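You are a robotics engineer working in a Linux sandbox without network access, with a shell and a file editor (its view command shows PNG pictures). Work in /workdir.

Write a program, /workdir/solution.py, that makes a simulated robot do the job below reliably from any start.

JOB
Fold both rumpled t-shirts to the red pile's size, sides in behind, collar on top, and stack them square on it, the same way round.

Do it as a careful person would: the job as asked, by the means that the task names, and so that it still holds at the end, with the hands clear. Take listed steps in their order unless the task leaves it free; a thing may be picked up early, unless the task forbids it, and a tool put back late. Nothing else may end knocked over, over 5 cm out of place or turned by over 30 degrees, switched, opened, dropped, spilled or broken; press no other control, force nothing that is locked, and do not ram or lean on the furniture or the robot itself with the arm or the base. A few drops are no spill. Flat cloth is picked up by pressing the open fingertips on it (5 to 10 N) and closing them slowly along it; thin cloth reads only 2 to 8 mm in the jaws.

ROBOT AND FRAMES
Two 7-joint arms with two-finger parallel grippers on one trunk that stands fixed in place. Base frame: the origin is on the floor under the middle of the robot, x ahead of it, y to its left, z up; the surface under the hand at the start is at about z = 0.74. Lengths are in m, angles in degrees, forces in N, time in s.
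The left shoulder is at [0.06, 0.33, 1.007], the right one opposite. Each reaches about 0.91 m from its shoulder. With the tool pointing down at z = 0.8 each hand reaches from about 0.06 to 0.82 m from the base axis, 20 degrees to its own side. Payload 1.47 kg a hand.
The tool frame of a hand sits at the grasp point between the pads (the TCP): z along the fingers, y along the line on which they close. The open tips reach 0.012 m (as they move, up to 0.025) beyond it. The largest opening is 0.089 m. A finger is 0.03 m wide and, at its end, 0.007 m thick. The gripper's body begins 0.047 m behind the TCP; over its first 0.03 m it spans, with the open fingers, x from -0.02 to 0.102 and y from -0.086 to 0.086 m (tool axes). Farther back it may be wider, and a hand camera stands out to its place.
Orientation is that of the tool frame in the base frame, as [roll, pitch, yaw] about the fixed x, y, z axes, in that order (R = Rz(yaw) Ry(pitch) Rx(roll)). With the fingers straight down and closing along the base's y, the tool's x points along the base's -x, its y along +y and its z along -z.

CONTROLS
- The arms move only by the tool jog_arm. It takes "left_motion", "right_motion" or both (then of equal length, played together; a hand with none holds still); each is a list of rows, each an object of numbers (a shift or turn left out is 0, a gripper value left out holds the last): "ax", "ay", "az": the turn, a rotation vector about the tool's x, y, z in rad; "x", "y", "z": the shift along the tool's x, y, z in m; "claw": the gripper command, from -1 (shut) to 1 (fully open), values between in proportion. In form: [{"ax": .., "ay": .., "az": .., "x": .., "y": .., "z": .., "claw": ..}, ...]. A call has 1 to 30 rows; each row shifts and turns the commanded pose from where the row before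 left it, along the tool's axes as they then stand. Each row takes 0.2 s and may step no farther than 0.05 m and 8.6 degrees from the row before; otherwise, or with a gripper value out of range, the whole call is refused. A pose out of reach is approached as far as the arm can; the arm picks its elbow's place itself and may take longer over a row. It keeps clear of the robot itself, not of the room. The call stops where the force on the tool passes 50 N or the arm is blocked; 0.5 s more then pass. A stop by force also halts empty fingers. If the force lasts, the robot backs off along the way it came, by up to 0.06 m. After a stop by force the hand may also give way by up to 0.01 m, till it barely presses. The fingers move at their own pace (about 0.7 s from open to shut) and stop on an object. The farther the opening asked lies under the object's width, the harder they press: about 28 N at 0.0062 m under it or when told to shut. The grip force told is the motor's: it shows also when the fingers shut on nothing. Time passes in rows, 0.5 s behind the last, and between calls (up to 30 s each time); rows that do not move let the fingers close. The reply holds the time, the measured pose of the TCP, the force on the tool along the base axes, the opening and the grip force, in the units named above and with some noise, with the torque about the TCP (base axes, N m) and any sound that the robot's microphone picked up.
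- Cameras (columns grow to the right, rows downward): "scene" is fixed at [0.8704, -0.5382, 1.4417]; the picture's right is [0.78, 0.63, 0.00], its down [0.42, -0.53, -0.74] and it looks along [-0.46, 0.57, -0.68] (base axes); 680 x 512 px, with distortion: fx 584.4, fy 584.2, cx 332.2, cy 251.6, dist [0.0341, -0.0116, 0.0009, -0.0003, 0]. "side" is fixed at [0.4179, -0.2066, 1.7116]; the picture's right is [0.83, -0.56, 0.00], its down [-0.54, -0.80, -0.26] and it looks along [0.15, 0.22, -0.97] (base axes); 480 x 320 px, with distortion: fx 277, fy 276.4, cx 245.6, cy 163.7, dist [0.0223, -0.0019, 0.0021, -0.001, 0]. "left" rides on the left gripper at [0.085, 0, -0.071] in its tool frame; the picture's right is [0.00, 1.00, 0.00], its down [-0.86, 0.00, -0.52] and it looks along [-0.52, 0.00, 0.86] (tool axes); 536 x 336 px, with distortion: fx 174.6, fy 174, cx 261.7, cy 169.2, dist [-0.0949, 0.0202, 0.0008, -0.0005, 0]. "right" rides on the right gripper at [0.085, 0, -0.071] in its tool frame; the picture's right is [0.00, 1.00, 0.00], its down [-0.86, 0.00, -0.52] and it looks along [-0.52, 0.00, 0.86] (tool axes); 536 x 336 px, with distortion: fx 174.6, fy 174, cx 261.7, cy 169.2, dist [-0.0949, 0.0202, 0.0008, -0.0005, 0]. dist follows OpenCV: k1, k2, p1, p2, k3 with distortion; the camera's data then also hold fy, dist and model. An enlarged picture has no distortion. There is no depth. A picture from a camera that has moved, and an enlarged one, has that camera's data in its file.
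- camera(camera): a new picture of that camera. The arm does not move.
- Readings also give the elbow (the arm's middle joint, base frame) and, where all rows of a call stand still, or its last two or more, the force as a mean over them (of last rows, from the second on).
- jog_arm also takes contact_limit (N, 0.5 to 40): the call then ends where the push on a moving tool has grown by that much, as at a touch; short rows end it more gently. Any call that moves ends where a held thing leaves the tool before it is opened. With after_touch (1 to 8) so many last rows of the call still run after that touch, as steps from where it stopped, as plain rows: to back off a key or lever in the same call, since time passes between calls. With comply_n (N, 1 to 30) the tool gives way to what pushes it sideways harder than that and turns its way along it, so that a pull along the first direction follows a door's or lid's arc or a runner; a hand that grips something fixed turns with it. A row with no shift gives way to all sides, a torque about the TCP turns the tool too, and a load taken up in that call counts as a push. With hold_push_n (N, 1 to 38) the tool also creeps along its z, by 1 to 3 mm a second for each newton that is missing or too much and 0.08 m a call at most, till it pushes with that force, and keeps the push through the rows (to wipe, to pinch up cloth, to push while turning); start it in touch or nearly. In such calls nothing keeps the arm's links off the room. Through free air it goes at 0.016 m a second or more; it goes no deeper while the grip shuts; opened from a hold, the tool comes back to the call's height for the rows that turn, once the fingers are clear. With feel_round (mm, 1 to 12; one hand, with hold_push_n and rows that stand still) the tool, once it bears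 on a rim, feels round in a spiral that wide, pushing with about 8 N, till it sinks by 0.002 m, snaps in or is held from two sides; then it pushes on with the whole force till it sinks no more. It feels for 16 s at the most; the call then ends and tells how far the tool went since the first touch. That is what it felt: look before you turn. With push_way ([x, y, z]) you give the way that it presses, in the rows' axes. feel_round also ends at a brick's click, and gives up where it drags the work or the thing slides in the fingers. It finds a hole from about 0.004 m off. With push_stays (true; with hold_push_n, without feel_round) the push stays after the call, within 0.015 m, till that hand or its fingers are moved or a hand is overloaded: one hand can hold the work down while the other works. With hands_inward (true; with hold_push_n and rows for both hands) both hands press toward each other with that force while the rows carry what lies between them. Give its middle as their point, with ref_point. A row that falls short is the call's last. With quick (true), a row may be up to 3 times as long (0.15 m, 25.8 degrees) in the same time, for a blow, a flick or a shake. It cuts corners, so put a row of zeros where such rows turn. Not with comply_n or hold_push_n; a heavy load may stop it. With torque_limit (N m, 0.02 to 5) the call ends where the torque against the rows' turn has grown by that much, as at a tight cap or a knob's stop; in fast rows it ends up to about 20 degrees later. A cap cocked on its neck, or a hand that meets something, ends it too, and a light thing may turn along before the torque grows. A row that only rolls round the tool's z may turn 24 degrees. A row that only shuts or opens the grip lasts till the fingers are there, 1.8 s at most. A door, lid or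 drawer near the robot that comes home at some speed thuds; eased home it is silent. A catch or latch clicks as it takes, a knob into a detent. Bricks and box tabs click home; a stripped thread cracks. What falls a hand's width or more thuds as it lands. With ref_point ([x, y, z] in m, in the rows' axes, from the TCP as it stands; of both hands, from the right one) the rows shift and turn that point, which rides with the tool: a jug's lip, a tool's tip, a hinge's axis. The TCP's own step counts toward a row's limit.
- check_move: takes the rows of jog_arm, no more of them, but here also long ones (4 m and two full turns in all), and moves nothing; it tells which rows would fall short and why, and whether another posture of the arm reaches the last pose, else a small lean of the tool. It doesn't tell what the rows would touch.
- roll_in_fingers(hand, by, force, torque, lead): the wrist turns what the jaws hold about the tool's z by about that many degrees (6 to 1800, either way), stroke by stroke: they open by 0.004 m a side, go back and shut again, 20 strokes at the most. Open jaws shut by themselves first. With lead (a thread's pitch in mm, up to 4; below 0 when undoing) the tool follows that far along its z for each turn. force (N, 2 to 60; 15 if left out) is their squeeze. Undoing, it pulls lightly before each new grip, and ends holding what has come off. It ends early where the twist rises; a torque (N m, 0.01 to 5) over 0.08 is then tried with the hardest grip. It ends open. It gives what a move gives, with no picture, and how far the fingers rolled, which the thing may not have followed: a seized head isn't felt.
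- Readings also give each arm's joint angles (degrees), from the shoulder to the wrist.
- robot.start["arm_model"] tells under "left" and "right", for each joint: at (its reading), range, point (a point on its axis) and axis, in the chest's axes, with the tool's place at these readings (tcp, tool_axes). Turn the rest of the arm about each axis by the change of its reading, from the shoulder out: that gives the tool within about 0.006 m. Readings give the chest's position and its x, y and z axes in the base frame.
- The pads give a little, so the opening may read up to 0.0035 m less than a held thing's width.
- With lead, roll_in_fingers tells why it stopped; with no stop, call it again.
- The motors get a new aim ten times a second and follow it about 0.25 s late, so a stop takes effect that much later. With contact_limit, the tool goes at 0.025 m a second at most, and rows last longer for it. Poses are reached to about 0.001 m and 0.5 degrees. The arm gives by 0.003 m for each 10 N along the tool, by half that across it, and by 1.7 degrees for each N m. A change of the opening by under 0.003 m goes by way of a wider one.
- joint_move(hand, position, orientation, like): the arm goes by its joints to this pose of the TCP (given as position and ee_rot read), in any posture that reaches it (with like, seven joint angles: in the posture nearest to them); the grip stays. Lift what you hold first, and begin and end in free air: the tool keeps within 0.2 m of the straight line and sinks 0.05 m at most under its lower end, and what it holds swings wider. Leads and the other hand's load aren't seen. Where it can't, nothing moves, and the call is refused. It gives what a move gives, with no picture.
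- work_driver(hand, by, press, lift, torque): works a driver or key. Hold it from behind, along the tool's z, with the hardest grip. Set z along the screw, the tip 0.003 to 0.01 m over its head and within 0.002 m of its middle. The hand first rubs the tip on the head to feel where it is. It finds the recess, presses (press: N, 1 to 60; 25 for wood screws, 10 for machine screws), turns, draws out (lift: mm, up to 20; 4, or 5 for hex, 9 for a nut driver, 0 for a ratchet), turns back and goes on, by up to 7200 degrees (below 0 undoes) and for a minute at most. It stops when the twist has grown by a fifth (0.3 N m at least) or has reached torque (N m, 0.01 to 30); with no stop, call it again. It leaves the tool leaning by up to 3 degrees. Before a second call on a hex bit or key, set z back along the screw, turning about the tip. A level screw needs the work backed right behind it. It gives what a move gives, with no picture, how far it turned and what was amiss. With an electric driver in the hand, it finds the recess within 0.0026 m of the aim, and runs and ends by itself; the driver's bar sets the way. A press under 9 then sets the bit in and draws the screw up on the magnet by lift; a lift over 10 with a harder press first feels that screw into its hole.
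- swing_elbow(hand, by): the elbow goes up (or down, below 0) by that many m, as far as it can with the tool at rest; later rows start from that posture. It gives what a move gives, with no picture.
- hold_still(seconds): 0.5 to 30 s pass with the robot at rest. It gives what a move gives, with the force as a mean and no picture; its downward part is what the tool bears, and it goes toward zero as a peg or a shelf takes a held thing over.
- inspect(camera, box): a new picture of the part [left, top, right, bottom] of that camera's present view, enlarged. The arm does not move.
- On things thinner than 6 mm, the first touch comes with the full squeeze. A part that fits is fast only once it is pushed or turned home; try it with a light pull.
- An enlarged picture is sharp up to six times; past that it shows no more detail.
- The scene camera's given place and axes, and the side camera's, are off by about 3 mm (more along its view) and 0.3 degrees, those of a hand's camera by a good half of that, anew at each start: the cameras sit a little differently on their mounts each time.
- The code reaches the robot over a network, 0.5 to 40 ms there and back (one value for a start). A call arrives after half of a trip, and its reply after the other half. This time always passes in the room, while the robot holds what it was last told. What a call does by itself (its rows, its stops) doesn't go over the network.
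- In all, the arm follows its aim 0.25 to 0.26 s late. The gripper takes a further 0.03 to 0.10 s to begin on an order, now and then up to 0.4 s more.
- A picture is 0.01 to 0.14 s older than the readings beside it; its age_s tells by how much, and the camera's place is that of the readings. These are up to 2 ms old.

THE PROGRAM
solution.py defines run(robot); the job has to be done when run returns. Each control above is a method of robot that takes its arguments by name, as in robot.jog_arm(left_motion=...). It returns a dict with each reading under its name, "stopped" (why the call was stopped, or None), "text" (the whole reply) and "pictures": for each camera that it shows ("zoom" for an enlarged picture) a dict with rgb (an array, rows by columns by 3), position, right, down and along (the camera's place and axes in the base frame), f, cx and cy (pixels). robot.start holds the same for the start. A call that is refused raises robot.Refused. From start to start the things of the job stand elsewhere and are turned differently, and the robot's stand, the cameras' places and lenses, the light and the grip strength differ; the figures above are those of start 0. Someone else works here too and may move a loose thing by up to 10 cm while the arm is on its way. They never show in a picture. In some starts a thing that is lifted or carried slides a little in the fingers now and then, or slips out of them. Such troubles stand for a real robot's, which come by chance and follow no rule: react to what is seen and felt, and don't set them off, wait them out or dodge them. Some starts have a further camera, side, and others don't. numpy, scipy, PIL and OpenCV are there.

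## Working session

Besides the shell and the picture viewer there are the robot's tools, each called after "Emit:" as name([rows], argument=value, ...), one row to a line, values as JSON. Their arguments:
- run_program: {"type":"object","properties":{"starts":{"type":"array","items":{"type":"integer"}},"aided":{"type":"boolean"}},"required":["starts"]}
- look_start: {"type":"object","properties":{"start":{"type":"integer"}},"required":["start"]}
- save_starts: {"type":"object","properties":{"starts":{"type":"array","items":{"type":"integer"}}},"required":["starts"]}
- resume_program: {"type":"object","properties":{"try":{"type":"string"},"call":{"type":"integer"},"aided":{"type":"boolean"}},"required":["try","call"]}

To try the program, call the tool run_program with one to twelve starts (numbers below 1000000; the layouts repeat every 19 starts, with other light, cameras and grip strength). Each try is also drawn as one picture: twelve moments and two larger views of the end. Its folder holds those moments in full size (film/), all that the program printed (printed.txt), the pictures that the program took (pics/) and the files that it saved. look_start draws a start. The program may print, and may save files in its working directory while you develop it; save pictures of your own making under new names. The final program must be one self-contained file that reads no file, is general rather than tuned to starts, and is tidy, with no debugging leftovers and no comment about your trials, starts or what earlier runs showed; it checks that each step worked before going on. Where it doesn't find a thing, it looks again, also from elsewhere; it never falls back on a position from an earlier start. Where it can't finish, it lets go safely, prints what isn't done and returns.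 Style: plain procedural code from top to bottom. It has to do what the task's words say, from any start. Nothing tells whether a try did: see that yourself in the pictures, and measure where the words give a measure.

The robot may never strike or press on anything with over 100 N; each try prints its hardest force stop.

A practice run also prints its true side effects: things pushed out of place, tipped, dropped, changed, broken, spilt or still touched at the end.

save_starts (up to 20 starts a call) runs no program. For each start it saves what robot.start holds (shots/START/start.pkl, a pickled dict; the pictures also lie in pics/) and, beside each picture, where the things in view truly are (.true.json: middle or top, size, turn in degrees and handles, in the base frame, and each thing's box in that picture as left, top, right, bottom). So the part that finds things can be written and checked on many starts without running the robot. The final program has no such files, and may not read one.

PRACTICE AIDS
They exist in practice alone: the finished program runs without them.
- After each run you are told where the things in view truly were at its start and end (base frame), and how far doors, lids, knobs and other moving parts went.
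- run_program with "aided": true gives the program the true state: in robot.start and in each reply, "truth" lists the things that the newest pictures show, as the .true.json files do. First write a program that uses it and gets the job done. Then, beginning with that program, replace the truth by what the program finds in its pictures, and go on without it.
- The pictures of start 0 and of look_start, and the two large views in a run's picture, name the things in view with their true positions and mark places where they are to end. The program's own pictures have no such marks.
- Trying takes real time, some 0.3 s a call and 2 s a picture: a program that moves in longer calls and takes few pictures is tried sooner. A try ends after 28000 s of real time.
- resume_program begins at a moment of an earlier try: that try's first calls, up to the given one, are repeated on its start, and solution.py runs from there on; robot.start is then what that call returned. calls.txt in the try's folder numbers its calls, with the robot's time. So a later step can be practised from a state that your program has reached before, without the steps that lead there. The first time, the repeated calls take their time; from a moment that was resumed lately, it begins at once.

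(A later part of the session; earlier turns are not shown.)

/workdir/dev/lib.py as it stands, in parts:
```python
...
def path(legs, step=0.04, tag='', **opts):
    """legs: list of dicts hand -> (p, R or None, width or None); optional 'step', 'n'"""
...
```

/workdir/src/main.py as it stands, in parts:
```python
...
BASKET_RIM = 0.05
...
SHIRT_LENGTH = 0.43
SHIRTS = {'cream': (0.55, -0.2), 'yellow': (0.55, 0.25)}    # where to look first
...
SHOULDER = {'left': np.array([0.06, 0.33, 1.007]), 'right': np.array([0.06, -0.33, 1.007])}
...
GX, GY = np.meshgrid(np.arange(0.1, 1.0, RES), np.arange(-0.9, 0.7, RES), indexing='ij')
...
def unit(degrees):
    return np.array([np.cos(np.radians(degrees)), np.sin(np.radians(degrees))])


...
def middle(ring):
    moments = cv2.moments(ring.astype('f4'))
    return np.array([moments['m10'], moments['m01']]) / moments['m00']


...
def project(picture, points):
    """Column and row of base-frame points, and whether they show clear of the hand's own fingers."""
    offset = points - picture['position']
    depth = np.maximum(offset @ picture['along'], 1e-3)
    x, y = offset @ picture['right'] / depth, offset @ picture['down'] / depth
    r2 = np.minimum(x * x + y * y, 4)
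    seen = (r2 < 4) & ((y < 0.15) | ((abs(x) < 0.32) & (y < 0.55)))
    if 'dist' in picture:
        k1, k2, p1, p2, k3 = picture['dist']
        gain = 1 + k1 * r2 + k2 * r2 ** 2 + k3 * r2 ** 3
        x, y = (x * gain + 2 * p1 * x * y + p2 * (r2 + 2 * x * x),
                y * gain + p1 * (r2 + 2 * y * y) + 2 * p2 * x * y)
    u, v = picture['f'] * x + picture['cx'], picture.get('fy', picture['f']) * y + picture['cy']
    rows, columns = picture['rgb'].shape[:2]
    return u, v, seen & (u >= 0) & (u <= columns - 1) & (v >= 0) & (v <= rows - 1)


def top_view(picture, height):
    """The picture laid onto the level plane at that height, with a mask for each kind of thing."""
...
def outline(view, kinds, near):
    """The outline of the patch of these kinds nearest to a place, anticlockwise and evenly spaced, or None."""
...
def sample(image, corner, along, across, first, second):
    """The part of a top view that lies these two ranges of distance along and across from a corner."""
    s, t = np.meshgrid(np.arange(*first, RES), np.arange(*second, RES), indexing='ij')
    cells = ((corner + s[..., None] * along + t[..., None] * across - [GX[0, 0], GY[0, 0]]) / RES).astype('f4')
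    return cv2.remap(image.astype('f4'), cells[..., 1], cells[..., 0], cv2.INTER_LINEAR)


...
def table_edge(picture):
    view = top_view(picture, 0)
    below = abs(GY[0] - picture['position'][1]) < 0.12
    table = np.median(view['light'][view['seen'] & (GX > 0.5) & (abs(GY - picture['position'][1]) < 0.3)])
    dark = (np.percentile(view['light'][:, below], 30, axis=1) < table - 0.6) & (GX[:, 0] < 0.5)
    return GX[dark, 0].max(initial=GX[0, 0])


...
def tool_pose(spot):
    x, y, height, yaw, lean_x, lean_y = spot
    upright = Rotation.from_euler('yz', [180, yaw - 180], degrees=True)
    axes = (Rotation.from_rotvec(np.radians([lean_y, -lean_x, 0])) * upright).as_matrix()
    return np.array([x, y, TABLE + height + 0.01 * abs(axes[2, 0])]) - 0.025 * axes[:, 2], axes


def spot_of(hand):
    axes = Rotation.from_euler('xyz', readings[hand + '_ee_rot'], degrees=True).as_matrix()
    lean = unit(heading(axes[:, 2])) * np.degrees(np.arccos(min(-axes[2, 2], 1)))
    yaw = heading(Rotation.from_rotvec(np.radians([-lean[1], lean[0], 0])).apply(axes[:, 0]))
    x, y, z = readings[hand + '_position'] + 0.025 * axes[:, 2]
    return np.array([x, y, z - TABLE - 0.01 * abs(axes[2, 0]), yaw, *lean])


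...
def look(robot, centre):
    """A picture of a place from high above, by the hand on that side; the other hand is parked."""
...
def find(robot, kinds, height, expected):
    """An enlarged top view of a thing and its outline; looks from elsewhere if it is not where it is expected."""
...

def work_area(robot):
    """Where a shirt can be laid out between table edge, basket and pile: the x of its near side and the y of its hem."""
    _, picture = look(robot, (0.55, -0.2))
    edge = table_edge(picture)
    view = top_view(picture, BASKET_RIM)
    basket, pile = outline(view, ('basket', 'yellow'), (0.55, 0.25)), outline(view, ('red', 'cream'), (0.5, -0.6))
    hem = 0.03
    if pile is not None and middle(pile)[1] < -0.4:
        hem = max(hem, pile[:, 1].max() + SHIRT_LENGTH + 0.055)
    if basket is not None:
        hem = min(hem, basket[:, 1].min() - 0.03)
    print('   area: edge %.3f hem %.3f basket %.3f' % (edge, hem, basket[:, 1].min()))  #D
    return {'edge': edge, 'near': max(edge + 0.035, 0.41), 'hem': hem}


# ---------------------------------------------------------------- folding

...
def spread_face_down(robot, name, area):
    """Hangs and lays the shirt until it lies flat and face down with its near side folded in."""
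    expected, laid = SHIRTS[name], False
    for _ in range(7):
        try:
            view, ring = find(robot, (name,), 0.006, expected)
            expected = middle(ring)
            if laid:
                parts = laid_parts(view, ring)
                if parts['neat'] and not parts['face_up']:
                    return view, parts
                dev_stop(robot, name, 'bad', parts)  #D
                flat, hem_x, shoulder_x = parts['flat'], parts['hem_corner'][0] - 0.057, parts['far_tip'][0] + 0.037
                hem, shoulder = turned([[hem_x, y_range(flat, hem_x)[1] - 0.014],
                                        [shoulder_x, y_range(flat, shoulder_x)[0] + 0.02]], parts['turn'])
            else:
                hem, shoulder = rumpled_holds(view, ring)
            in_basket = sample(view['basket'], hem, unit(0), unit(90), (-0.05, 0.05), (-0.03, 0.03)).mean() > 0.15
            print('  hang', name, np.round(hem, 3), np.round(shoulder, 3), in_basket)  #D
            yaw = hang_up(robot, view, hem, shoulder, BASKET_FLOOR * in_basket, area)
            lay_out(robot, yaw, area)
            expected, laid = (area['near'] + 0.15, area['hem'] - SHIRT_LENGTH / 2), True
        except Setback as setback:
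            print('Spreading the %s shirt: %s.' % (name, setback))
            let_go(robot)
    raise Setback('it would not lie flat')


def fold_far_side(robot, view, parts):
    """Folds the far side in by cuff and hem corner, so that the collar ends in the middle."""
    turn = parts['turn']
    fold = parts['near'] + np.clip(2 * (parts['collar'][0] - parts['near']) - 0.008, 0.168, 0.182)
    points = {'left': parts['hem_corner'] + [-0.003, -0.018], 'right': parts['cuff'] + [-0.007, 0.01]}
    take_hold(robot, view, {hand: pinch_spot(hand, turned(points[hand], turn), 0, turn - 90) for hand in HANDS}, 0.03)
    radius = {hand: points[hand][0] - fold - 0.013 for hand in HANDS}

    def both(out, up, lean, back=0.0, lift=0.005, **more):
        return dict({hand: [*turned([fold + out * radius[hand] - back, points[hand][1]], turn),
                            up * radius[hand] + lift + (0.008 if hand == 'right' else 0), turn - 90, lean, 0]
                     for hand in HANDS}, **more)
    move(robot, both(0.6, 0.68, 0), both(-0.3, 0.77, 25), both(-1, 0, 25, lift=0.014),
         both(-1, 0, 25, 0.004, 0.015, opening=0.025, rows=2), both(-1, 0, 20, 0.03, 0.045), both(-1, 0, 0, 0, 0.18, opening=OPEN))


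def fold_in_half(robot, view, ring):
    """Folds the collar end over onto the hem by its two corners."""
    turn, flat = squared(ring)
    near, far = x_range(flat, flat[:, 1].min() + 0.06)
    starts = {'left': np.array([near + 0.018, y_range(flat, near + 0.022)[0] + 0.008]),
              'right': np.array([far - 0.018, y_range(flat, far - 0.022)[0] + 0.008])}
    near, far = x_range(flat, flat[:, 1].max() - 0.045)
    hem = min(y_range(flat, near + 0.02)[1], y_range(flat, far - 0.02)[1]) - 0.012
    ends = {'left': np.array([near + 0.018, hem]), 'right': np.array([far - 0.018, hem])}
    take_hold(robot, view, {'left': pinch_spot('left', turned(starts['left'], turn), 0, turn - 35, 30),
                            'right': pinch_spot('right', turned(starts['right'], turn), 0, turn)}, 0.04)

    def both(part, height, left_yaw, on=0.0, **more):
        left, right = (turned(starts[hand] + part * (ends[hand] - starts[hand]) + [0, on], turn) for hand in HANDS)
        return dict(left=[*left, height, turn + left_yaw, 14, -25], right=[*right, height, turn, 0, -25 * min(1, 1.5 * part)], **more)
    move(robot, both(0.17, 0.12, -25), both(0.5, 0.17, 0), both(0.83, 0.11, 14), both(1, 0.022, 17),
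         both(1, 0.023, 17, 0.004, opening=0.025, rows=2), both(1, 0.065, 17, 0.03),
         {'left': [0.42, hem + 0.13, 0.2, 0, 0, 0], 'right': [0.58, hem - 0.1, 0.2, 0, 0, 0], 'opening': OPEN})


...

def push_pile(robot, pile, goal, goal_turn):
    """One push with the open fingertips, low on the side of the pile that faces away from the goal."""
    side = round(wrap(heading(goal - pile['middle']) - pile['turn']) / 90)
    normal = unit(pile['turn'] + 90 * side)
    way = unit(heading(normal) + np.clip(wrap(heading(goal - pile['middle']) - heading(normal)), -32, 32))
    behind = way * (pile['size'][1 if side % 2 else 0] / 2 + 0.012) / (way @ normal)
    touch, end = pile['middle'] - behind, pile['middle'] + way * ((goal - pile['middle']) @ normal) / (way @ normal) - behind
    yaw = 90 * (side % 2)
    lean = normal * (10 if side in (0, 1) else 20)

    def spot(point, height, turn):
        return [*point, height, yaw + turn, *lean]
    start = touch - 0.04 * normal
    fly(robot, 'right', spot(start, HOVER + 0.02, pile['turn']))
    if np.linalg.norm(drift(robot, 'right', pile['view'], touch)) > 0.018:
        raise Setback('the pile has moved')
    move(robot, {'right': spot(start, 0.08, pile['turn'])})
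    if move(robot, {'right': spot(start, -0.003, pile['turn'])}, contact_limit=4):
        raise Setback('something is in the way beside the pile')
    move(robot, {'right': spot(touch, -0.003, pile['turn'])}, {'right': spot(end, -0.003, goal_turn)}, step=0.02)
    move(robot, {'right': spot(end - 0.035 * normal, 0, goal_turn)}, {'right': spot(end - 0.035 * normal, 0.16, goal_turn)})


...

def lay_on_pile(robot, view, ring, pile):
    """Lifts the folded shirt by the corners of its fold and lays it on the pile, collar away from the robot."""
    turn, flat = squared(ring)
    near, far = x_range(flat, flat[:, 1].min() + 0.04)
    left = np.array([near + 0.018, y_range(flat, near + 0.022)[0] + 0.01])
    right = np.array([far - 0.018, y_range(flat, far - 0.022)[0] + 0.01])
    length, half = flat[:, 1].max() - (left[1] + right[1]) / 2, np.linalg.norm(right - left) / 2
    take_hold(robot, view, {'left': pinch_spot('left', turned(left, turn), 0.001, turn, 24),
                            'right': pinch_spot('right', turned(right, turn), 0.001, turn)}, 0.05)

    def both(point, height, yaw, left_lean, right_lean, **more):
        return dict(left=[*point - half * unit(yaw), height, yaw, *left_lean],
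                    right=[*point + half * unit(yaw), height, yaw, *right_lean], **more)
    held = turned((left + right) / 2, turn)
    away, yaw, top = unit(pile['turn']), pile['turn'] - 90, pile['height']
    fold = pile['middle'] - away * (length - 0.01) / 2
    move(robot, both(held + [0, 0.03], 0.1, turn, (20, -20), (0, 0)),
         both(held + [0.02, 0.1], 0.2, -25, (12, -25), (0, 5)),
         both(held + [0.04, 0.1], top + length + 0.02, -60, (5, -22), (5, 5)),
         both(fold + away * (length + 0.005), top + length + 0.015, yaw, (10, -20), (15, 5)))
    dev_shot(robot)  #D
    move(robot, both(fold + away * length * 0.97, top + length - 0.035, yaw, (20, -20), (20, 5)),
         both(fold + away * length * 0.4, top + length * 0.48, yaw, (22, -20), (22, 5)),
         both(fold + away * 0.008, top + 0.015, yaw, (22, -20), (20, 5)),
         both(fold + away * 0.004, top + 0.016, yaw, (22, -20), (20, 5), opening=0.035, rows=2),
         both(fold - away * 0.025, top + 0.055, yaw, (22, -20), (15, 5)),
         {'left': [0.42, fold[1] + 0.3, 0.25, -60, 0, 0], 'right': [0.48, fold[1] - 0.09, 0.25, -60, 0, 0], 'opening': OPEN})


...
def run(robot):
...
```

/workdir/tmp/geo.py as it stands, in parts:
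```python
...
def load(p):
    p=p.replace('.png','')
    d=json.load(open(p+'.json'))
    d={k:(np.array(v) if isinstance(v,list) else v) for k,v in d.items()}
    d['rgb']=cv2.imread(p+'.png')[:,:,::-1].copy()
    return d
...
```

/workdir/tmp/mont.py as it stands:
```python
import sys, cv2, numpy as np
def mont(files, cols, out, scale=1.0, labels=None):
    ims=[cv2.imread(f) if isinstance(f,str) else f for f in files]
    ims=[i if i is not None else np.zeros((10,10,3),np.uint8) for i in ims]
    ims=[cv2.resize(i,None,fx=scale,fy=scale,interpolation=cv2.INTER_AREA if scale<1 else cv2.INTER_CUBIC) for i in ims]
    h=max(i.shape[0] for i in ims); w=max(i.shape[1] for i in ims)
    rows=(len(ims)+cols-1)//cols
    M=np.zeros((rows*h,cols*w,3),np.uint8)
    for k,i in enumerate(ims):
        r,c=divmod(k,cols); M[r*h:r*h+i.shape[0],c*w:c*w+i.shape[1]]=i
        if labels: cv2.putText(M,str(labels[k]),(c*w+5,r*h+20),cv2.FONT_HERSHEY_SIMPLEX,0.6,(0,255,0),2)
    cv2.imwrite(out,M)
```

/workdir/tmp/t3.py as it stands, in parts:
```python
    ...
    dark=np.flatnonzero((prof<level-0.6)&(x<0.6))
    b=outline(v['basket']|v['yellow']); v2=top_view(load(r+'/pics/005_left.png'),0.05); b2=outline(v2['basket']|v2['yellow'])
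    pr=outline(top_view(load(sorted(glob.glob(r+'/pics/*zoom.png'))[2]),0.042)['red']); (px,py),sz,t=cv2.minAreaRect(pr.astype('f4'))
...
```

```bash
        pile['view'], pile['ring'] = find(robot, pile['kinds'], pile['height'], pile['middle'])
        flat = turned(outline(pile['view'], (name,), pile['middle']) - pile['middle'], -pile['turn'])
        print('   stacked', name, np.round(flat.min(0), 3), np.round(flat.max(0), 3), 'middle', np.round(middle(flat), 3))  #D
    except Setback:
        let_go(robot)
        raise
    finally:
        slide_pile(robot, pile, *home)


def run(robot):
    readings.update(robot.start)
    to_do = list(SHIRTS)
    try:
        fly(robot, 'right', PARKED['right'])
        fly(robot, 'left', PARKED['left'])
        pile = first_sight_of_pile(robot)
        for name in SHIRTS:
            area = work_area(robot)
            ring = fold_shirt(robot, name, area)
            stack_shirt(robot, name, ring, pile, area)
            to_do.remove(name)
        fly(robot, 'right', PARKED['right'])
    except (Setback, robot.Refused) as setback:
        let_go(robot)
        print('Not done: folding and stacking the %s shirt (%s).' % (' and the '.join(to_do), setback))
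E
cat > src/dev.py <<'E'


import time
T0 = time.time()
def dev_log(name, arguments, r):
    n = max([len(v) for k, v in arguments.items() if k.endswith('_motion')], default=0)
    s = '%s %s t=%.1f real=%.0f' % (name, n or arguments.get('hand', arguments.get('camera')), r.get('t', -1), time.time() - T0)
    if name in ('jog_arm', 'joint_move'):
        for h in HANDS:
            s += '\n    %s %s F=%s w=%.4f q=%s' % (h[0], np.round(spot_of(h), 3).tolist(), r[h + '_contact_force'], r[h + '_width'], np.round(r[h + '_joint angles']).astype(int).tolist())
        for l in r['text'].split('\n'):
            if not l.startswith(('t:', 'left_', 'right_', 'chest')) and 'joints allow' not in l:
                s += '\n    ! ' + l
                if 'contact_limit' not in arguments: print('   !', l[:200])
    with open('log.txt', 'a') as f:
        print(s, file=f)

def dev_shot(robot):
    robot.camera(camera='scene')

def dev_stop(robot, name, stage, parts):
    pass
E
cat > dev/build.sh <<'E'
#!/bin/bash
# dev/build.sh [final]  ; extra dev code on stdin when called with "-"
cd /workdir
if [ "$1" = final ]; then grep -v '#D$' src/main.py | sed 's/except robot.Refused as why:/except robot.Refused:/' > solution.py
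else cat src/main.py src/dev.py > solution.py; [ "$1" = - ] && cat >> solution.py; fi
python3 -c "import solution"; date
E
chmod +x dev/build.sh; dev/build.sh
cat > tmp/t4.py <<'E'
import sys,glob,time; sys.path.insert(0,'/workdir/tmp'); sys.path.insert(0,'/workdir')
from geo import load, mont
from solution import *
def draw(view,box,marks,ring=None,scale=1.0):
    im=view['rgb'][:,:,::-1].astype('u1').copy()
    px=lambda p:(int(round((p[1]-GY[0,0])/RES)),int(round((p[0]-GX[0,0])/RES)))
    if ring is not None:
        for p in ring[::2]: im[px(p)[1],px(p)[0]]=(0,255,0)
    for p,c in marks: cv2.circle(im,px(p),3,c,-1)
    a,b=px((box[0],box[2])),px((box[1],box[3]))
    return cv2.resize(im[max(a[1],0):b[1],max(a[0],0):b[0]][::-1,::-1],None,fx=scale,fy=scale,interpolation=cv2.INTER_AREA)
if __name__=='__main__':
  ims=[];lab=[]
  rs=sorted(glob.glob('/workdir/runs/01[12]_*'),key=lambda s:int(s.split('start')[-1]))
  for name,k in [('cream',0),('yellow',1)]:
    for r in rs:
        t=time.time()
        view=top_view(load(sorted(glob.glob(r+'/pics/*zoom.png'))[k]),0.006)
        ring=outline(view,(name,),SHIRTS[name]); H=rumpled_holds(view,ring); m=middle(ring)
        ims.append(draw(view,(m[0]-.23,m[0]+.23,m[1]-.21,m[1]+.21),[(H[0],(0,0,255)),(H[1],(255,0,0))],ring,0.62)); lab.append(r.split('start')[-1])
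        hem=H[0]; inb=sample(view['basket'], hem, unit(0), unit(90), (-0.05, 0.05), (-0.03, 0.03)).mean()
        sp=[pinch_spot(h,p,0,(heading(H[1]-H[0])+90)%180-90) for h,p in zip(HANDS,H)]
        s=''
        if k==0:
            pic=load(r+'/pics/004_right.png'); v=top_view(pic,0.05); s='edge %.3f basket %.3f cream %s'%(table_edge(pic),outline(v,('basket','yellow'),(0.55,0.25))[:,1].min(),np.round(middle(outline(top_view(pic,0.006),('cream',),SHIRTS['cream'])),2))
        print(lab[-1],np.round(sp[0],2),np.round(sp[1],2),'%.2f'%inb,s,'%.2f'%(time.time()-t))
  mont(ims,11,'/workdir/tmp/a.png',1,lab)
  for r in sorted(glob.glob('/workdir/runs/014*')):
    view=top_view(load(sorted(glob.glob(r+'/pics/*zoom.png'))[0]),0.006); print(r[-5:],end=''); laid_parts(view,outline(view,('cream',),(0.55,-0.2)))
E
python3 tmp/t4.py
```

```text
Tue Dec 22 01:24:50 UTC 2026
0 [ 0.46 -0.33  0.   -3.58 25.95 -1.63] [ 0.75 -0.35  0.   -3.58  0.   -0.  ] 0.00 edge 0.393 basket 0.051 cream [ 0.61 -0.26] 0.94
1 [ 0.33 -0.28  0.    3.99  0.    0.  ] [ 0.62 -0.26  0.    3.99  0.    0.  ] 0.00 edge 0.243 basket 0.216 cream [ 0.47 -0.2 ] 0.70
2 [ 0.25 -0.26  0.   -6.19  0.   -0.  ] [ 0.54 -0.29  0.   -6.19  0.   -0.  ] 0.00 edge 0.193 basket 0.162 cream [ 0.41 -0.21] 0.80
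3 [ 0.38 -0.35  0.   -3.03 23.97 -1.27] [ 0.67 -0.29  0.   11.97  0.    0.  ] 0.00 edge 0.240 basket 0.112 cream [ 0.51 -0.25] 0.96
4 [  0.4   -0.28   0.   -15.72   0.    -0.  ] [  0.68  -0.36   0.   -15.72   0.    -0.  ] 0.00 edge 0.297 basket 0.112 cream [ 0.56 -0.25] 0.90
5 [ 0.41 -0.33  0.   -6.67 11.92 -1.39] [ 0.7  -0.36  0.   -6.67  0.   -0.  ] 0.00 edge 0.295 basket 0.091 cream [ 0.57 -0.27] 0.78
6 [  0.27  -0.34   0.   -11.98   0.    -0.  ] [  0.55  -0.4    0.   -11.98   0.    -0.  ] 0.00 edge 0.198 basket 0.003 cream [ 0.43 -0.3 ] 0.66
7 [  0.45  -0.35   0.   -12.68  27.32  -6.15] [ 0.74 -0.37  0.   -2.68  0.   -0.  ] 0.00 edge 0.295 basket 0.114 cream [ 0.61 -0.29] 0.79
8 [  0.28  -0.26   0.   -19.85   0.    -0.  ] [  0.55  -0.36   0.   -19.85   0.    -0.  ] 0.00 edge 0.196 basket 0.108 cream [ 0.44 -0.24] 0.70
9 [ 0.27 -0.24  0.   -5.87  0.   -0.  ] [ 0.56 -0.27  0.   -5.87  0.   -0.  ] 0.00 edge 0.193 basket 0.180 cream [ 0.43 -0.19] 0.66
10 [ 0.28 -0.37  0.   -1.08 16.   -0.3 ] [ 0.57 -0.37  0.   -1.08  0.   -0.  ] 0.00 edge 0.198 basket 0.055 cream [ 0.43 -0.3 ] 0.76
11 [  0.47  -0.29   0.   -17.19   7.64  -2.36] [  0.75  -0.37   0.   -17.19   0.    -0.  ] 0.00 edge 0.396 basket 0.132 cream [ 0.63 -0.26] 0.77
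12 [  0.41  -0.27   0.   -10.35   0.    -0.  ] [  0.69  -0.32   0.   -10.35   0.    -0.  ] 0.00 edge 0.345 basket 0.150 cream [ 0.57 -0.22] 0.68
13 [  0.4   -0.39   0.   -13.34  33.08  -7.84] [ 0.68 -0.38  0.    1.66  0.    0.  ] 0.00 edge 0.298 basket 0.012 cream [ 0.54 -0.31] 0.73
14 [ 0.36 -0.28  0.   -1.87  0.   -0.  ] [ 0.66 -0.29  0.   -1.87  0.   -0.  ] 0.00 edge 0.297 basket 0.091 cream [ 0.52 -0.21] 0.87
15 [ 0.33 -0.33  0.   -8.52  1.98 -0.3 ] [ 0.62 -0.38  0.   -8.52  0.   -0.  ] 0.00 edge 0.195 basket 0.015 cream [ 0.49 -0.28] 0.90
16 [ 0.31 -0.28  0.   -5.64  0.   -0.  ] [ 0.6  -0.31  0.   -5.64  0.   -0.  ] 0.00 edge 0.198 basket 0.195 cream [ 0.47 -0.22] 0.76
17 [ 0.26 -0.39  0.   -7.85 21.79 -3.  ] [ 0.55 -0.38  0.    2.15  0.    0.  ] 0.00 edge 0.199 basket 0.040 cream [ 0.41 -0.31] 0.74
18 [ 0.34 -0.35  0.   -2.39 15.99 -0.67] [ 0.63 -0.37  0.   -2.39  0.   -0.  ] 0.00 edge 0.199 basket -0.011 cream [ 0.49 -0.29] 0.74
19 [ 0.46 -0.33  0.   -3.51 25.95 -1.59] [ 0.75 -0.34  0.   -3.51  0.   -0.  ] 0.00 edge 0.396 basket 0.021 cream [ 0.62 -0.26] 0.84
38 [ 0.46 -0.33  0.   -3.56 25.95 -1.62] [ 0.75 -0.35  0.   -3.56  0.   -0.  ] 0.00 edge 0.393 basket 0.048 cream [ 0.61 -0.26] 0.89
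57 [ 0.46 -0.33  0.   -3.67 25.95 -1.66] [ 0.75 -0.35  0.   -3.67  0.   -0.  ] 0.00 edge 0.394 basket 0.049 cream [ 0.62 -0.26] 0.90
0 [0.77 0.13 0.   1.69 8.   0.24] [0.47 0.12 0.   1.69 0.   0.  ] 0.21  0.22
1 [0.62 0.29 0.   2.67 0.   0.  ] [0.31 0.28 0.   2.67 0.   0.  ] 0.28  0.24
2 [  0.6    0.23   0.   -10.74   0.    -0.  ] [  0.3    0.29   0.   -10.74   0.    -0.  ] 0.19  0.22
3 [0.68 0.2  0.   4.96 0.   0.  ] [0.37 0.17 0.   4.96 0.   0.  ] 0.13  0.22
4 [0.7  0.21 0.   5.96 0.   0.  ] [0.39 0.17 0.   5.96 0.   0.  ] 0.09  0.20
5 [ 0.71  0.16  0.   -2.77  0.   -0.  ] [ 0.4   0.17  0.   -2.77  0.   -0.  ] 0.21  0.22
6 [ 0.58  0.1   0.   -5.    0.   -0.  ] [ 0.28  0.12  0.   -5.    0.   -0.  ] 0.24  0.20
7 [0.69 0.2  0.   3.43 0.   0.  ] [0.38 0.18 0.   3.43 0.   0.  ] 0.19  0.22
8 [ 0.62  0.21  0.   10.77  0.    0.  ] [ 0.32  0.16  0.   10.77  0.    0.  ] 0.15  0.20
9 [ 0.56  0.25  0.   -3.9   0.   -0.  ] [ 0.25  0.27  0.   -3.9   0.   -0.  ] 0.13  0.24
10 [ 0.6   0.19  0.   11.05  0.    0.  ] [ 0.29  0.13  0.   11.05  0.    0.  ] 0.08  0.26
11 [0.77 0.22 0.   3.32 2.   0.12] [0.46 0.2  0.   3.32 0.   0.  ] 0.29  0.26
12 [ 0.78  0.28  0.   12.52  1.95  0.43] [ 0.48  0.21  0.   12.52  0.    0.  ] 0.11  0.25
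13 [0.69 0.14 0.   7.91 0.   0.  ] [0.38 0.1  0.   7.91 0.   0.  ] 0.09  0.25
14 [ 0.71  0.16  0.   -1.14  0.   -0.  ] [ 0.4   0.17  0.   -1.14  0.   -0.  ] 0.10  0.24
15 [ 0.58  0.12  0.   -7.89  0.   -0.  ] [ 0.28  0.16  0.   -7.89  0.   -0.  ] 0.09  0.25
16 [0.62 0.3  0.   9.73 0.   0.  ] [0.32 0.25 0.   9.73 0.   0.  ] 0.08  0.20
17 [0.61 0.15 0.   2.06 0.   0.  ] [0.3  0.13 0.   2.06 0.   0.  ] 0.26  0.23
18 [ 0.62  0.17  0.   19.67  0.    0.  ] [ 0.33  0.06  0.   19.67  0.    0.  ] 0.25  0.22
19 [0.77 0.12 0.   2.85 7.99 0.4 ] [0.47 0.11 0.   2.85 0.   0.  ] 0.22  0.23
38 [0.78 0.12 0.   1.35 8.   0.19] [0.47 0.12 0.   1.35 0.   0.  ] 0.18  0.24
57 [0.78 0.12 0.   1.18 8.   0.16] [0.47 0.12 0.   1.18 0.   0.  ] 0.09  0.22
rt118   laid: turn -0.0 length 0.445 width 0.225 near 0.415 hem 0.008 tips [[0.05, 0.015], [0.135, 0.0]] cuff [0.252 0.105] print 0.0000 0.0000 neat True
rt137   laid: turn -0.0 length 0.430 width 0.226 near 0.411 hem 0.007 tips [[0.072, 0.0], [0.155, 0.006]] cuff [0.287 0.143] print 0.0009 0.0000 neat True
rt156   laid: turn 1.9 length 0.446 width 0.275 near 0.411 hem -0.004 tips [[0.075, 0.0], [0.185, 0.001]] cuff [0.328 0.096] print 0.0000 0.0000 neat False
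rt175   laid: turn -0.7 length 0.460 width 0.236 near 0.417 hem 0.013 tips [[0.087, 0.0], [0.157, 0.017]] cuff [0.24  0.063] print 0.0000 0.0000 neat False
rt194   laid: turn -0.0 length 0.450 width 0.232 near 0.414 hem 0.003 tips [[0.036, 0.009], [0.111, 0.0]] cuff [0.292 0.129] print 0.0000 0.0000 neat False
rt213   laid: turn 1.5 length 0.438 width 0.273 near 0.409 hem -0.005 tips [[0.068, 0.001], [0.174, 0.0]] cuff [0.327 0.104] print 0.0000 0.0000 neat False
art23   laid: turn -0.0 length 0.429 width 0.230 near 0.412 hem 0.004 tips [[0.051, 0.0], [0.152, 0.01]] cuff [0.258 0.082] print 0.0000 0.0000 neat True
tart4   laid: turn -1.6 length 0.404 width 0.224 near 0.417 hem 0.023 tips [[0.04, 0.0], [0.178, 0.001]] cuff [0.25  0.048] print 0.0000 0.0000 neat True
art42   laid: turn 1.8 length 0.441 width 0.276 near 0.411 hem -0.009 tips [[0.079, 0.0], [0.181, 0.003]] cuff [0.326 0.1  ] print 0.0000 0.0000 neat False
art61   laid: turn -0.0 length 0.448 width 0.240 near 0.418 hem 0.006 tips [[0.08, 0.002], [0.152, 0.006]] cuff [0.243 0.063] print 0.0000 0.0000 neat False
art80   laid: turn -0.0 length 0.429 width 0.240 near 0.406 hem 0.006 tips [[0.053, 0.0], [0.154, 0.011]] cuff [0.256 0.059] print 0.0000 0.0000 neat True
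art99   laid: turn -0.0 length 0.420 width 0.233 near 0.408 hem 0.003 tips [[0.069, 0.0], [0.218, 0.022]] cuff [0.259 0.06 ] print 0.0000 0.0000 neat False
```

View /workdir/tmp/a.png

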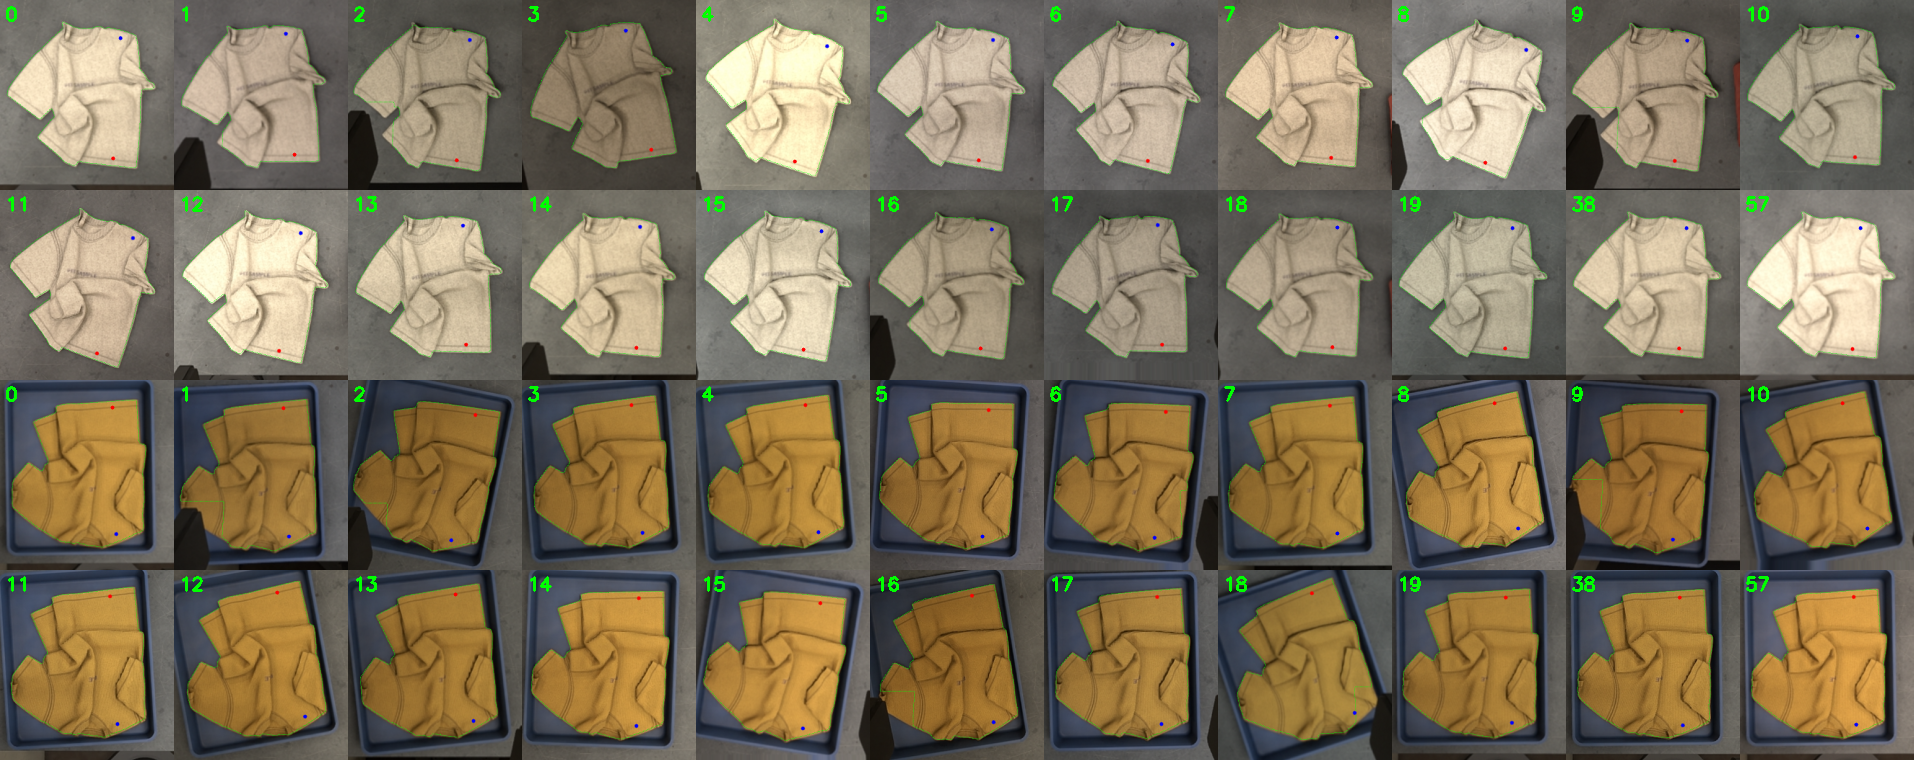

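```bash
cd /workdir; python3 - <<'E'
s=open('src/main.py').read()
a=s.index('def work_area'); b=s.index('# ---------------------------------------------------------------- folding')
s=s[:a]+'''def work_area(robot, pile):
    """Where a shirt can be laid out between table edge, basket and pile: the x of its near side and the y of its hem."""
    basket = find(robot, ('yellow', 'basket'), BASKET_RIM, SHIRTS['yellow'])[1]
    edge = table_edge(look(robot, (0.55, -0.2))[1])
    hem = min(max(0.03, pile['ring'][:, 1].max() + SHIRT_LENGTH + 0.055), basket[:, 1].min() - 0.03)
    print('   area: edge %.3f hem %.3f basket %.3f' % (edge, hem, basket[:, 1].min()))  #D
    return {'edge': edge, 'near': max(edge + 0.035, 0.41), 'hem': hem, 'basket': basket}


'''+s[b:]
s=s.replace("area = work_area(robot)","area = work_area(robot, pile)")
s=s.replace("sample(view['basket'], hem, unit(0), unit(90), (-0.05, 0.05), (-0.03, 0.03)).mean() > 0.15","cv2.pointPolygonTest(area['basket'].astype('f4'), expected.tolist(), False) > 0")
open('src/main.py','w').write(s)
E
dev/build.sh
cat > tmp/mock.py <<'E'
import sys,glob,os,time; sys.path.insert(0,'/workdir/tmp'); sys.path.insert(0,'/workdir')
os.makedirs('/workdir/tmp/mock',exist_ok=True); os.chdir('/workdir/tmp/mock')
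from geo import load
import solution as S, numpy as np, cv2
from scipy.spatial.transform import Rotation as Rot
def cut(f,kinds,h,near):
    v=S.top_view(load(f),h); ring=S.outline(v,kinds,near); m=np.zeros(S.GX.shape,'u1')
    cv2.fillPoly(m,[np.round((ring-[S.GX[0,0],S.GY[0,0]])/S.RES)[:,::-1].astype('i4')],1)
    return dict(rgb=v['rgb'],m=m,h=h,d=np.zeros(2),ring=ring)
Z=lambda r,k:sorted(glob.glob(r+'/pics/*zoom.png'))[k]
FL=os.environ.get('FLAT','/workdir/runs/014_start213')
def seg(p,q,a,b):
    t=np.linspace(0,1,9)[:,None]; return np.linalg.norm((p+t*(q-p))[:,None]-(a+t*(b-a))[None],axis=2).min()
class Robot:
    class Refused(Exception): pass
    def __init__(s,r):
        s.P={h:[np.array([0.43,y,1.03]),S.tool_pose([0,0,0,180,0,0])[1]] for h,y in (('left',.19),('right',-.13))}
        s.w={'left':.089,'right':.089}; s.t=0; s.edge=S.table_edge(load(r+'/pics/004_right.png'))
        s.L={'basket':cut(r+'/pics/005_left.png',('basket','yellow'),0.05,(0.5,0.3)),'red':cut(Z(r,2),('red',),0.042,(0.5,-0.55)),'cream':cut(Z(r,0),('cream',),0.006,(0.5,-0.2)),'yellow':cut(Z(r,1),('yellow',),0.006,(0.5,0.3))}
        s.L['basket']['rgb']=np.zeros_like(s.L['basket']['rgb'])+[50,70,120]
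        s.start=s.reply(); s.close=9; s.maxlean=0; s.tag=''; s.rep={}
    def reply(s,**k):
        d=dict(t=s.t,stopped=None,text='',**k)
        for h,(p,R) in s.P.items():
            d.update({h+'_position':p.tolist(),h+'_ee_rot':Rot.from_matrix(R).as_euler('xyz',degrees=True).tolist(),h+'_width':max(s.w[h],0.004),h+'_contact_force':[0,0,9],h+'_joint angles':[0]*7})
        return d
    def check(s):
        caps={}
        for h,(p,R) in s.P.items():
            d=p-S.SHOULDER[h]-0.247*R[:,2]; al=d@R[:,2]; sl=0.648-np.hypot(al,np.linalg.norm(d-al*R[:,2])-0.075)
            if sl<0.002: print('  REACH',s.tag,h,p.round(3),round(sl,3))
            z=R[:,2];x=R[:,0];y=R[:,1]
            caps[h]=[(p+0.02*z,p-0.05*z,0.025),(p-0.06*z-0.05*y,p-0.06*z+0.05*y,0.025),(p-0.1*z,p-0.27*z,0.055),(p-0.07*z,p-0.07*z+0.085*x,0.025)]
            lean=np.degrees(np.arccos(min(1,-z[2]))); r=s.rep.setdefault(s.tag,[9,0]); r[1]=max(r[1],lean)
        c=min(seg(a,b,c,d)-r1-r2 for a,b,r1 in caps['left'] for c,d,r2 in caps['right']); r[0]=min(r[0],c)
    def jog_arm(s,left_motion=None,right_motion=None,contact_limit=None):
        M={h:m for h,m in (('left',left_motion),('right',right_motion)) if m}
        n=len(list(M.values())[0]); assert 1<=n<=30 and all(len(m)==n for m in M.values())
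        stop=None
        for i in range(n):
            for h,m in M.items():
                r=m[i]; d=np.array([r['x'],r['y'],r['z']]); w=np.array([r['ax'],r['ay'],r['az']]); assert np.linalg.norm(d)<=0.05 and np.linalg.norm(w)<=0.15
                s.P[h]=[s.P[h][0]+s.P[h][1]@d,s.P[h][1]@Rot.from_rotvec(w).as_matrix()]
                if 'claw' in r: assert -1<=r['claw']<=1; s.w[h]=(r['claw']+1)/2*0.089
            s.check(); s.t+=0.2
            if contact_limit and contact_limit<2 and np.linalg.norm(s.P['left'][0]-s.P['right'][0])>0.375: stop='touch'; break
        s.t+=0.5; r=s.reply(); r['stopped']=stop; return r
    def joint_move(s,hand,position,orientation,like):
        s.P[hand]=[np.array(position),Rot.from_euler('xyz',orientation,degrees=True).as_matrix()]; s.check(); s.t+=2
        if abs(like[6])>165: print('  J7',s.tag,hand,like[6])
        return s.reply()
    def render(s,h,f,cx,cy):
        p,R=s.P[h]; c=dict(position=p+R@[0.085,0,-0.071],right=R@[0,1.,0],down=R@[-0.857,0,-0.515],along=R@[-0.515,0,0.857],f=f,cx=cx,cy=cy)
        u,v=np.meshgrid(np.arange(536),np.arange(336)); D=((u-cx)/f)[...,None]*c['right']+((v-cy)/f)[...,None]*c['down']+c['along']
        def hit(z): return (c['position']+D*((0.74+z-c['position'][2])/np.minimum(D[...,2],-1e-3))[...,None])[...,:2]
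        im=np.where((hit(0)[...,0]>s.edge)[...,None],np.array([105,105,100.]),25.)
        for l in s.L.values():
            g=((hit(l['h'])-l['d']-[S.GX[0,0],S.GY[0,0]])/S.RES).astype('f4')
            m=cv2.remap(l['m'],g[...,1],g[...,0],cv2.INTER_NEAREST)>0; im[m]=cv2.remap(l['rgb'].astype('f4'),g[...,1],g[...,0],cv2.INTER_LINEAR)[m]
        c['rgb']=im.astype('u1'); return c
    def camera(s,camera):
        return s.reply(pictures={camera:s.render(camera,174.,262.,169.)} if camera in s.P else {})
    def inspect(s,camera,box):
        k=min(536/(box[2]-box[0]),336/(box[3]-box[1])); mx,my=(box[0]+box[2])/2,(box[1]+box[3])/2
        return s.reply(pictures={'zoom':s.render(camera,174*k,268+(262-mx)*k,168+(169-my)*k)})
def hook(name,after=None):
    f=O[name]
    def g(*a,**k):
        R.tag=name; r=f(*a,**k)
        if after: after(*a,**k)
        R.tag='-'; return r
    setattr(S,name,g)
O={n:getattr(S,n) for n in ['hang_up','lay_out','fold_far_side','fold_in_half','push_pile','lay_on_pile','work_area','laid_parts']}
C={}
def put(k,h,d=None,near=(0.5,-0.15)):
    n='yellow' if 'on' in C else 'cream'; l=cut(Z(FL,k),('cream',),h,near)
    if n=='yellow': l['rgb']=l['rgb']*[1,0.78,0.3]
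    l['d']=np.array([C['area']['near']-0.41,C['area']['hem']]) if d is None else d-S.middle(l['ring']); R.L[n]=l; return n
def wa(*a): R.tag='area'; C['area']=O['work_area'](*a); return C['area']
def lp(*a): p=O['laid_parts'](*a); p['neat']=True; return p
def pushed(robot,pile,goal,turn):
    for n in ['red']+C.get('on',[]): R.L[n]['d']=R.L[n]['d']+goal-pile['middle']
def laid(robot,view,ring,pile):
    n=put(3,0.05,pile['middle'],(0.5,-0.36)); C['on']=C.get('on',[])+[n]
S.work_area=wa; S.laid_parts=lp
hook('hang_up'); hook('lay_out',lambda *a:put(0,0.006)); hook('fold_far_side',lambda *a:put(1,0.008)); hook('fold_in_half',lambda *a:put(2,0.012)); hook('push_pile',pushed); hook('lay_on_pile',laid)
for st in sys.argv[1:]:
    C.clear(); R=Robot(glob.glob('/workdir/runs/01[12]_start'+st)[0]); print('=====',st); t=time.time(); S.run(R)
    print('sim',round(R.t),'cpu',round(time.time()-t),{k:(round(float(a),3),round(b)) for k,(a,b) in R.rep.items()})
E
python3 tmp/mock.py 0 9 2>&1 | cut -c1-260
```

```text
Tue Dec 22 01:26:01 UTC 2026
===== 0
   ! 
   ! 
   ! 
   ! 
   ! 
   ! 
   ! 
   ! 
   ! 
   area: edge 0.390 hem 0.030 basket 0.060
   ! 
  hang cream [ 0.461 -0.324] [ 0.751 -0.344] False
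   ! 
   ! 
   drift left [ 0.461 -0.324] [0. 0.] match 1.00
   ! 
   ! 
   ! 
   ! 
   drift right [ 0.751 -0.344] [0. 0.] match 1.00
   ! 
   ! 
   ! 
   span 0.373 0.004 0.004
   ! 
   ! 
   ! 
   laid: turn 1.5 length 0.437 width 0.272 near 0.426 hem 0.025 tips [[0.07, 0.001], [0.17, 0.0]] cuff [0.326 0.107] print 0.0000 0.0000 neat False
   ! 
   ! 
   drift right [ 0.753 -0.275] [0. 0.] match 1.00
   ! 
   ! 
   ! 
   ! 
   ! 
   size cream [0.204 0.433] fill 0.84
   ! 
   ! 
   drift right [ 0.586 -0.381] [0. 0.] match 1.00
   ! 
   ! 
   ! 
   ! 
   ! 
   size cream [0.223 0.22 ] fill 0.84
   ! 
   pile [ 0.616 -0.571] 1.8 expected [ 0.616 -0.572]
   ! 
   drift right [ 0.66 -0.67] [0. 0.] match 1.00
   ! 
   ! 
   ! 
   ! 
   pile [ 0.509 -0.329] 1.8 expected [ 0.51  -0.329]
   ! 
   ! 
   ! 
   drift right [ 0.586 -0.154] [0. 0.] match 1.00
   ! 
   ! 
   ! 
   ! 
   ! 
   ! 
   stacked cream [-0.109 -0.118] [0.113 0.123] middle [0.002 0.001]
   ! 
   drift right [ 0.466 -0.23 ] [0.     0.0045] match 1.00
   ! 
   ! 
   ! 
   ! 
   pile [ 0.615 -0.572] 1.8 expected [ 0.616 -0.571]
   ! 
   ! 
   ! 
   ! 
   ! 
   area: edge 0.390 hem 0.030 basket 0.060
   ! 
   ! 
   ! 
  hang yellow [0.773 0.128] [0.476 0.103] True
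   ! 
   ! 
   drift right [0.476 0.103] [0.0015 0.    ] match 0.94
   ! 
   ! 
   ! 
   ! 
   drift left [0.773 0.128] [0. 0.] match 0.99
   ! 
   ! 
   ! 
   span 0.373 0.004 0.004
   ! 
   ! 
   ! 
   laid: turn 1.3 length 0.437 width 0.272 near 0.427 hem 0.026 tips [[0.07, 0.001], [0.174, 0.0]] cuff [0.328 0.105] print 0.0000 0.0000 neat False
   ! 
   ! 
   drift right [ 0.754 -0.277] [0. 0.] match 1.00
   ! 
   ! 
   ! 
   ! 
   ! 
   size yellow [0.207 0.434] fill 0.84
   ! 
   ! 
   drift right [ 0.589 -0.382] [0. 0.] match 1.00
   ! 
   ! 
   ! 
   ! 
   ! 
   size yellow [0.226 0.22 ] fill 0.85
   ! 
   pile [ 0.615 -0.572] 1.8 expected [ 0.615 -0.572]
   ! 
   drift right [ 0.658 -0.67 ] [0. 0.] match 1.00
   ! 
   ! 
   ! 
   ! 
   pile [ 0.511 -0.329] 1.8 expected [ 0.51  -0.329]
   ! 
   ! 
   ! 
   drift right [ 0.587 -0.154] [0. 0.] match 0.97
   ! 
   ! 
   ! 
   ! 
   ! 
   ! 
   stacked yellow [-0.106 -0.116] [0.115 0.12 ] middle [0.002 0.001]
   ! 
   drift right [ 0.469 -0.23 ] [0.0015 0.018 ] match 0.99
Sliding the pile: the pile has moved.
   ! 
   ! 
   ! 
   ! 
   ! 
   pile [ 0.511 -0.329] 1.8 expected [ 0.511 -0.329]
   ! 
   drift right [ 0.469 -0.23 ] [0.0015 0.018 ] match 0.99
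Sliding the pile: the pile has moved.
   ! 
   ! 
   ! 
   ! 
   ! 
   pile [ 0.511 -0.329] 1.8 expected [ 0.511 -0.329]
   ! 
   drift right [ 0.469 -0.23 ] [0.0015 0.018 ] match 0.99
Sliding the pile: the pile has moved.
   ! 
   ! 
   ! 
   ! 
   ! 
   pile [ 0.511 -0.329] 1.8 expected [ 0.511 -0.329]
   ! 
   drift right [ 0.469 -0.23 ] [0.0015 0.018 ] match 0.99
Sliding the pile: the pile has moved.
   ! 
   ! 
   ! 
   ! 
   ! 
   pile [ 0.511 -0.329] 1.8 expected [ 0.511 -0.329]
   ! 
   drift right [ 0.469 -0.23 ] [0.0015 0.018 ] match 0.99
Sliding the pile: the pile has moved.
   ! 
   ! 
   ! 
   ! 
   ! 
   pile [ 0.511 -0.329] 1.8 expected [ 0.511 -0.329]
   ! 
   ! 
   ! 
Not done: folding and stacking the yellow shirt (the pile would not slide into place).
sim 278 cpu 23 {'': (0.465, 19), 'area': (0.35, 19), 'hang_up': (0.054, 27), 'lay_out': (0.202, 30), '-': (0.209, 19), 'fold_far_side': (0.148, 25), 'fold_in_half': (0.01, 30), 'push_pile': (0.245, 20), 'lay_on_pile': (0.052, 30)}
===== 9
   ! 
   ! 
   ! 
   ! 
   ! 
   ! 
   ! 
   ! 
   ! 
   area: edge 0.193 hem 0.102 basket 0.192
   ! 
  hang cream [ 0.268 -0.243] [ 0.555 -0.275] False
   ! 
   ! 
   drift left [ 0.268 -0.243] [0. 0.] match 1.00
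   ! 
   ! 
   ! 
   ! 
   drift right [ 0.555 -0.275] [0. 0.] match 1.00
   ! 
   ! 
   ! 
   span 0.377 0.004 0.004
   ! 
   ! 
   ! 
   laid: turn 1.0 length 0.435 width 0.272 near 0.414 hem 0.103 tips [[0.07, 0.0], [0.176, 0.0]] cuff [0.327 0.106] print 0.0000 0.0000 neat False
   ! 
   ! 
   drift right [ 0.738 -0.204] [0. 0.] match 1.00
   ! 
   ! 
   ! 
   ! 
   ! 
   size cream [0.204 0.433] fill 0.84
   ! 
   ! 
   drift right [ 0.573 -0.309] [0. 0.] match 1.00
   ! 
   ! 
   ! 
   ! 
   ! 
   size cream [0.223 0.216] fill 0.86
   ! 
   pile [ 0.415 -0.473] 1.9 expected [ 0.415 -0.473]
   ! 
   drift right [ 0.381 -0.575] [0. 0.] match 0.99
   ! 
   ! 
   ! 
   ! 
   pile [ 0.49  -0.255] 1.9 expected [ 0.49  -0.255]
   ! 
   ! 
   ! 
   drift right [ 0.572 -0.081] [0. 0.] match 1.00
   ! 
   ! 
   ! 
   ! 
   ! 
   ! 
   stacked cream [-0.109 -0.119] [0.114 0.122] middle [0.002 0.001]
   ! 
   drift right [ 0.525 -0.154] [-0.0015  0.0045] match 1.00
   ! 
   ! 
   ! 
   ! 
   pile [ 0.416 -0.473] 1.9 expected [ 0.415 -0.473]
   ! 
   ! 
   ! 
   ! 
   ! 
   area: edge 0.193 hem 0.135 basket 0.192
   ! 
   ! 
   ! 
  hang yellow [0.557 0.251] [0.249 0.269] True
   ! 
   ! 
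   drift right [0.249 0.269] [0. 0.] match 1.00
   ! 
   ! 
   ! 
   ! 
   drift left [0.557 0.251] [0. 0.] match 0.92
   ! 
   ! 
   ! 
   span 0.377 0.004 0.004
   ! 
   ! 
   ! 
   laid: turn 1.3 length 0.437 width 0.274 near 0.414 hem 0.133 tips [[0.074, 0.0], [0.177, 0.001]] cuff [0.328 0.105] print 0.0000 0.0000 neat False
   ! 
   ! 
   drift right [ 0.739 -0.172] [0. 0.] match 1.00
   ! 
   ! 
   ! 
   ! 
   ! 
   size yellow [0.205 0.434] fill 0.85
   ! 
   ! 
   drift right [ 0.574 -0.275] [0. 0.] match 1.00
   ! 
   ! 
   ! 
   ! 
   ! 
   size yellow [0.225 0.22 ] fill 0.85
   ! 
   pile [ 0.416 -0.473] 1.9 expected [ 0.416 -0.473]
   ! 
   drift right [ 0.386 -0.575] [0. 0.] match 1.00
   ! 
   ! 
   ! 
   ! 
   pile [ 0.489 -0.224] 1.9 expected [ 0.49  -0.224]
   ! 
   ! 
   ! 
   drift right [ 0.573 -0.049] [0. 0.] match 0.98
   ! 
   ! 
   ! 
   ! 
   ! 
   ! 
   stacked yellow [-0.103 -0.116] [0.115 0.12 ] middle [0.003 0.001]
   ! 
   drift right [ 0.518 -0.122] [-0.0045  0.0165] match 0.99
   ! 
   ! 
   ! 
   ! 
   pile [ 0.419 -0.473] 1.9 expected [ 0.416 -0.473]
   ! 
sim 249 cpu 19 {'': (0.465, 7), 'area': (0.339, 12), 'hang_up': (0.126, 21), 'lay_out': (0.206, 25), '-': (0.108, 14), 'fold_far_side': (0.149, 25), 'fold_in_half': (0.006, 30), 'push_pile': (0.126, 20), 'lay_on_pile': (0.053, 30)}
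```

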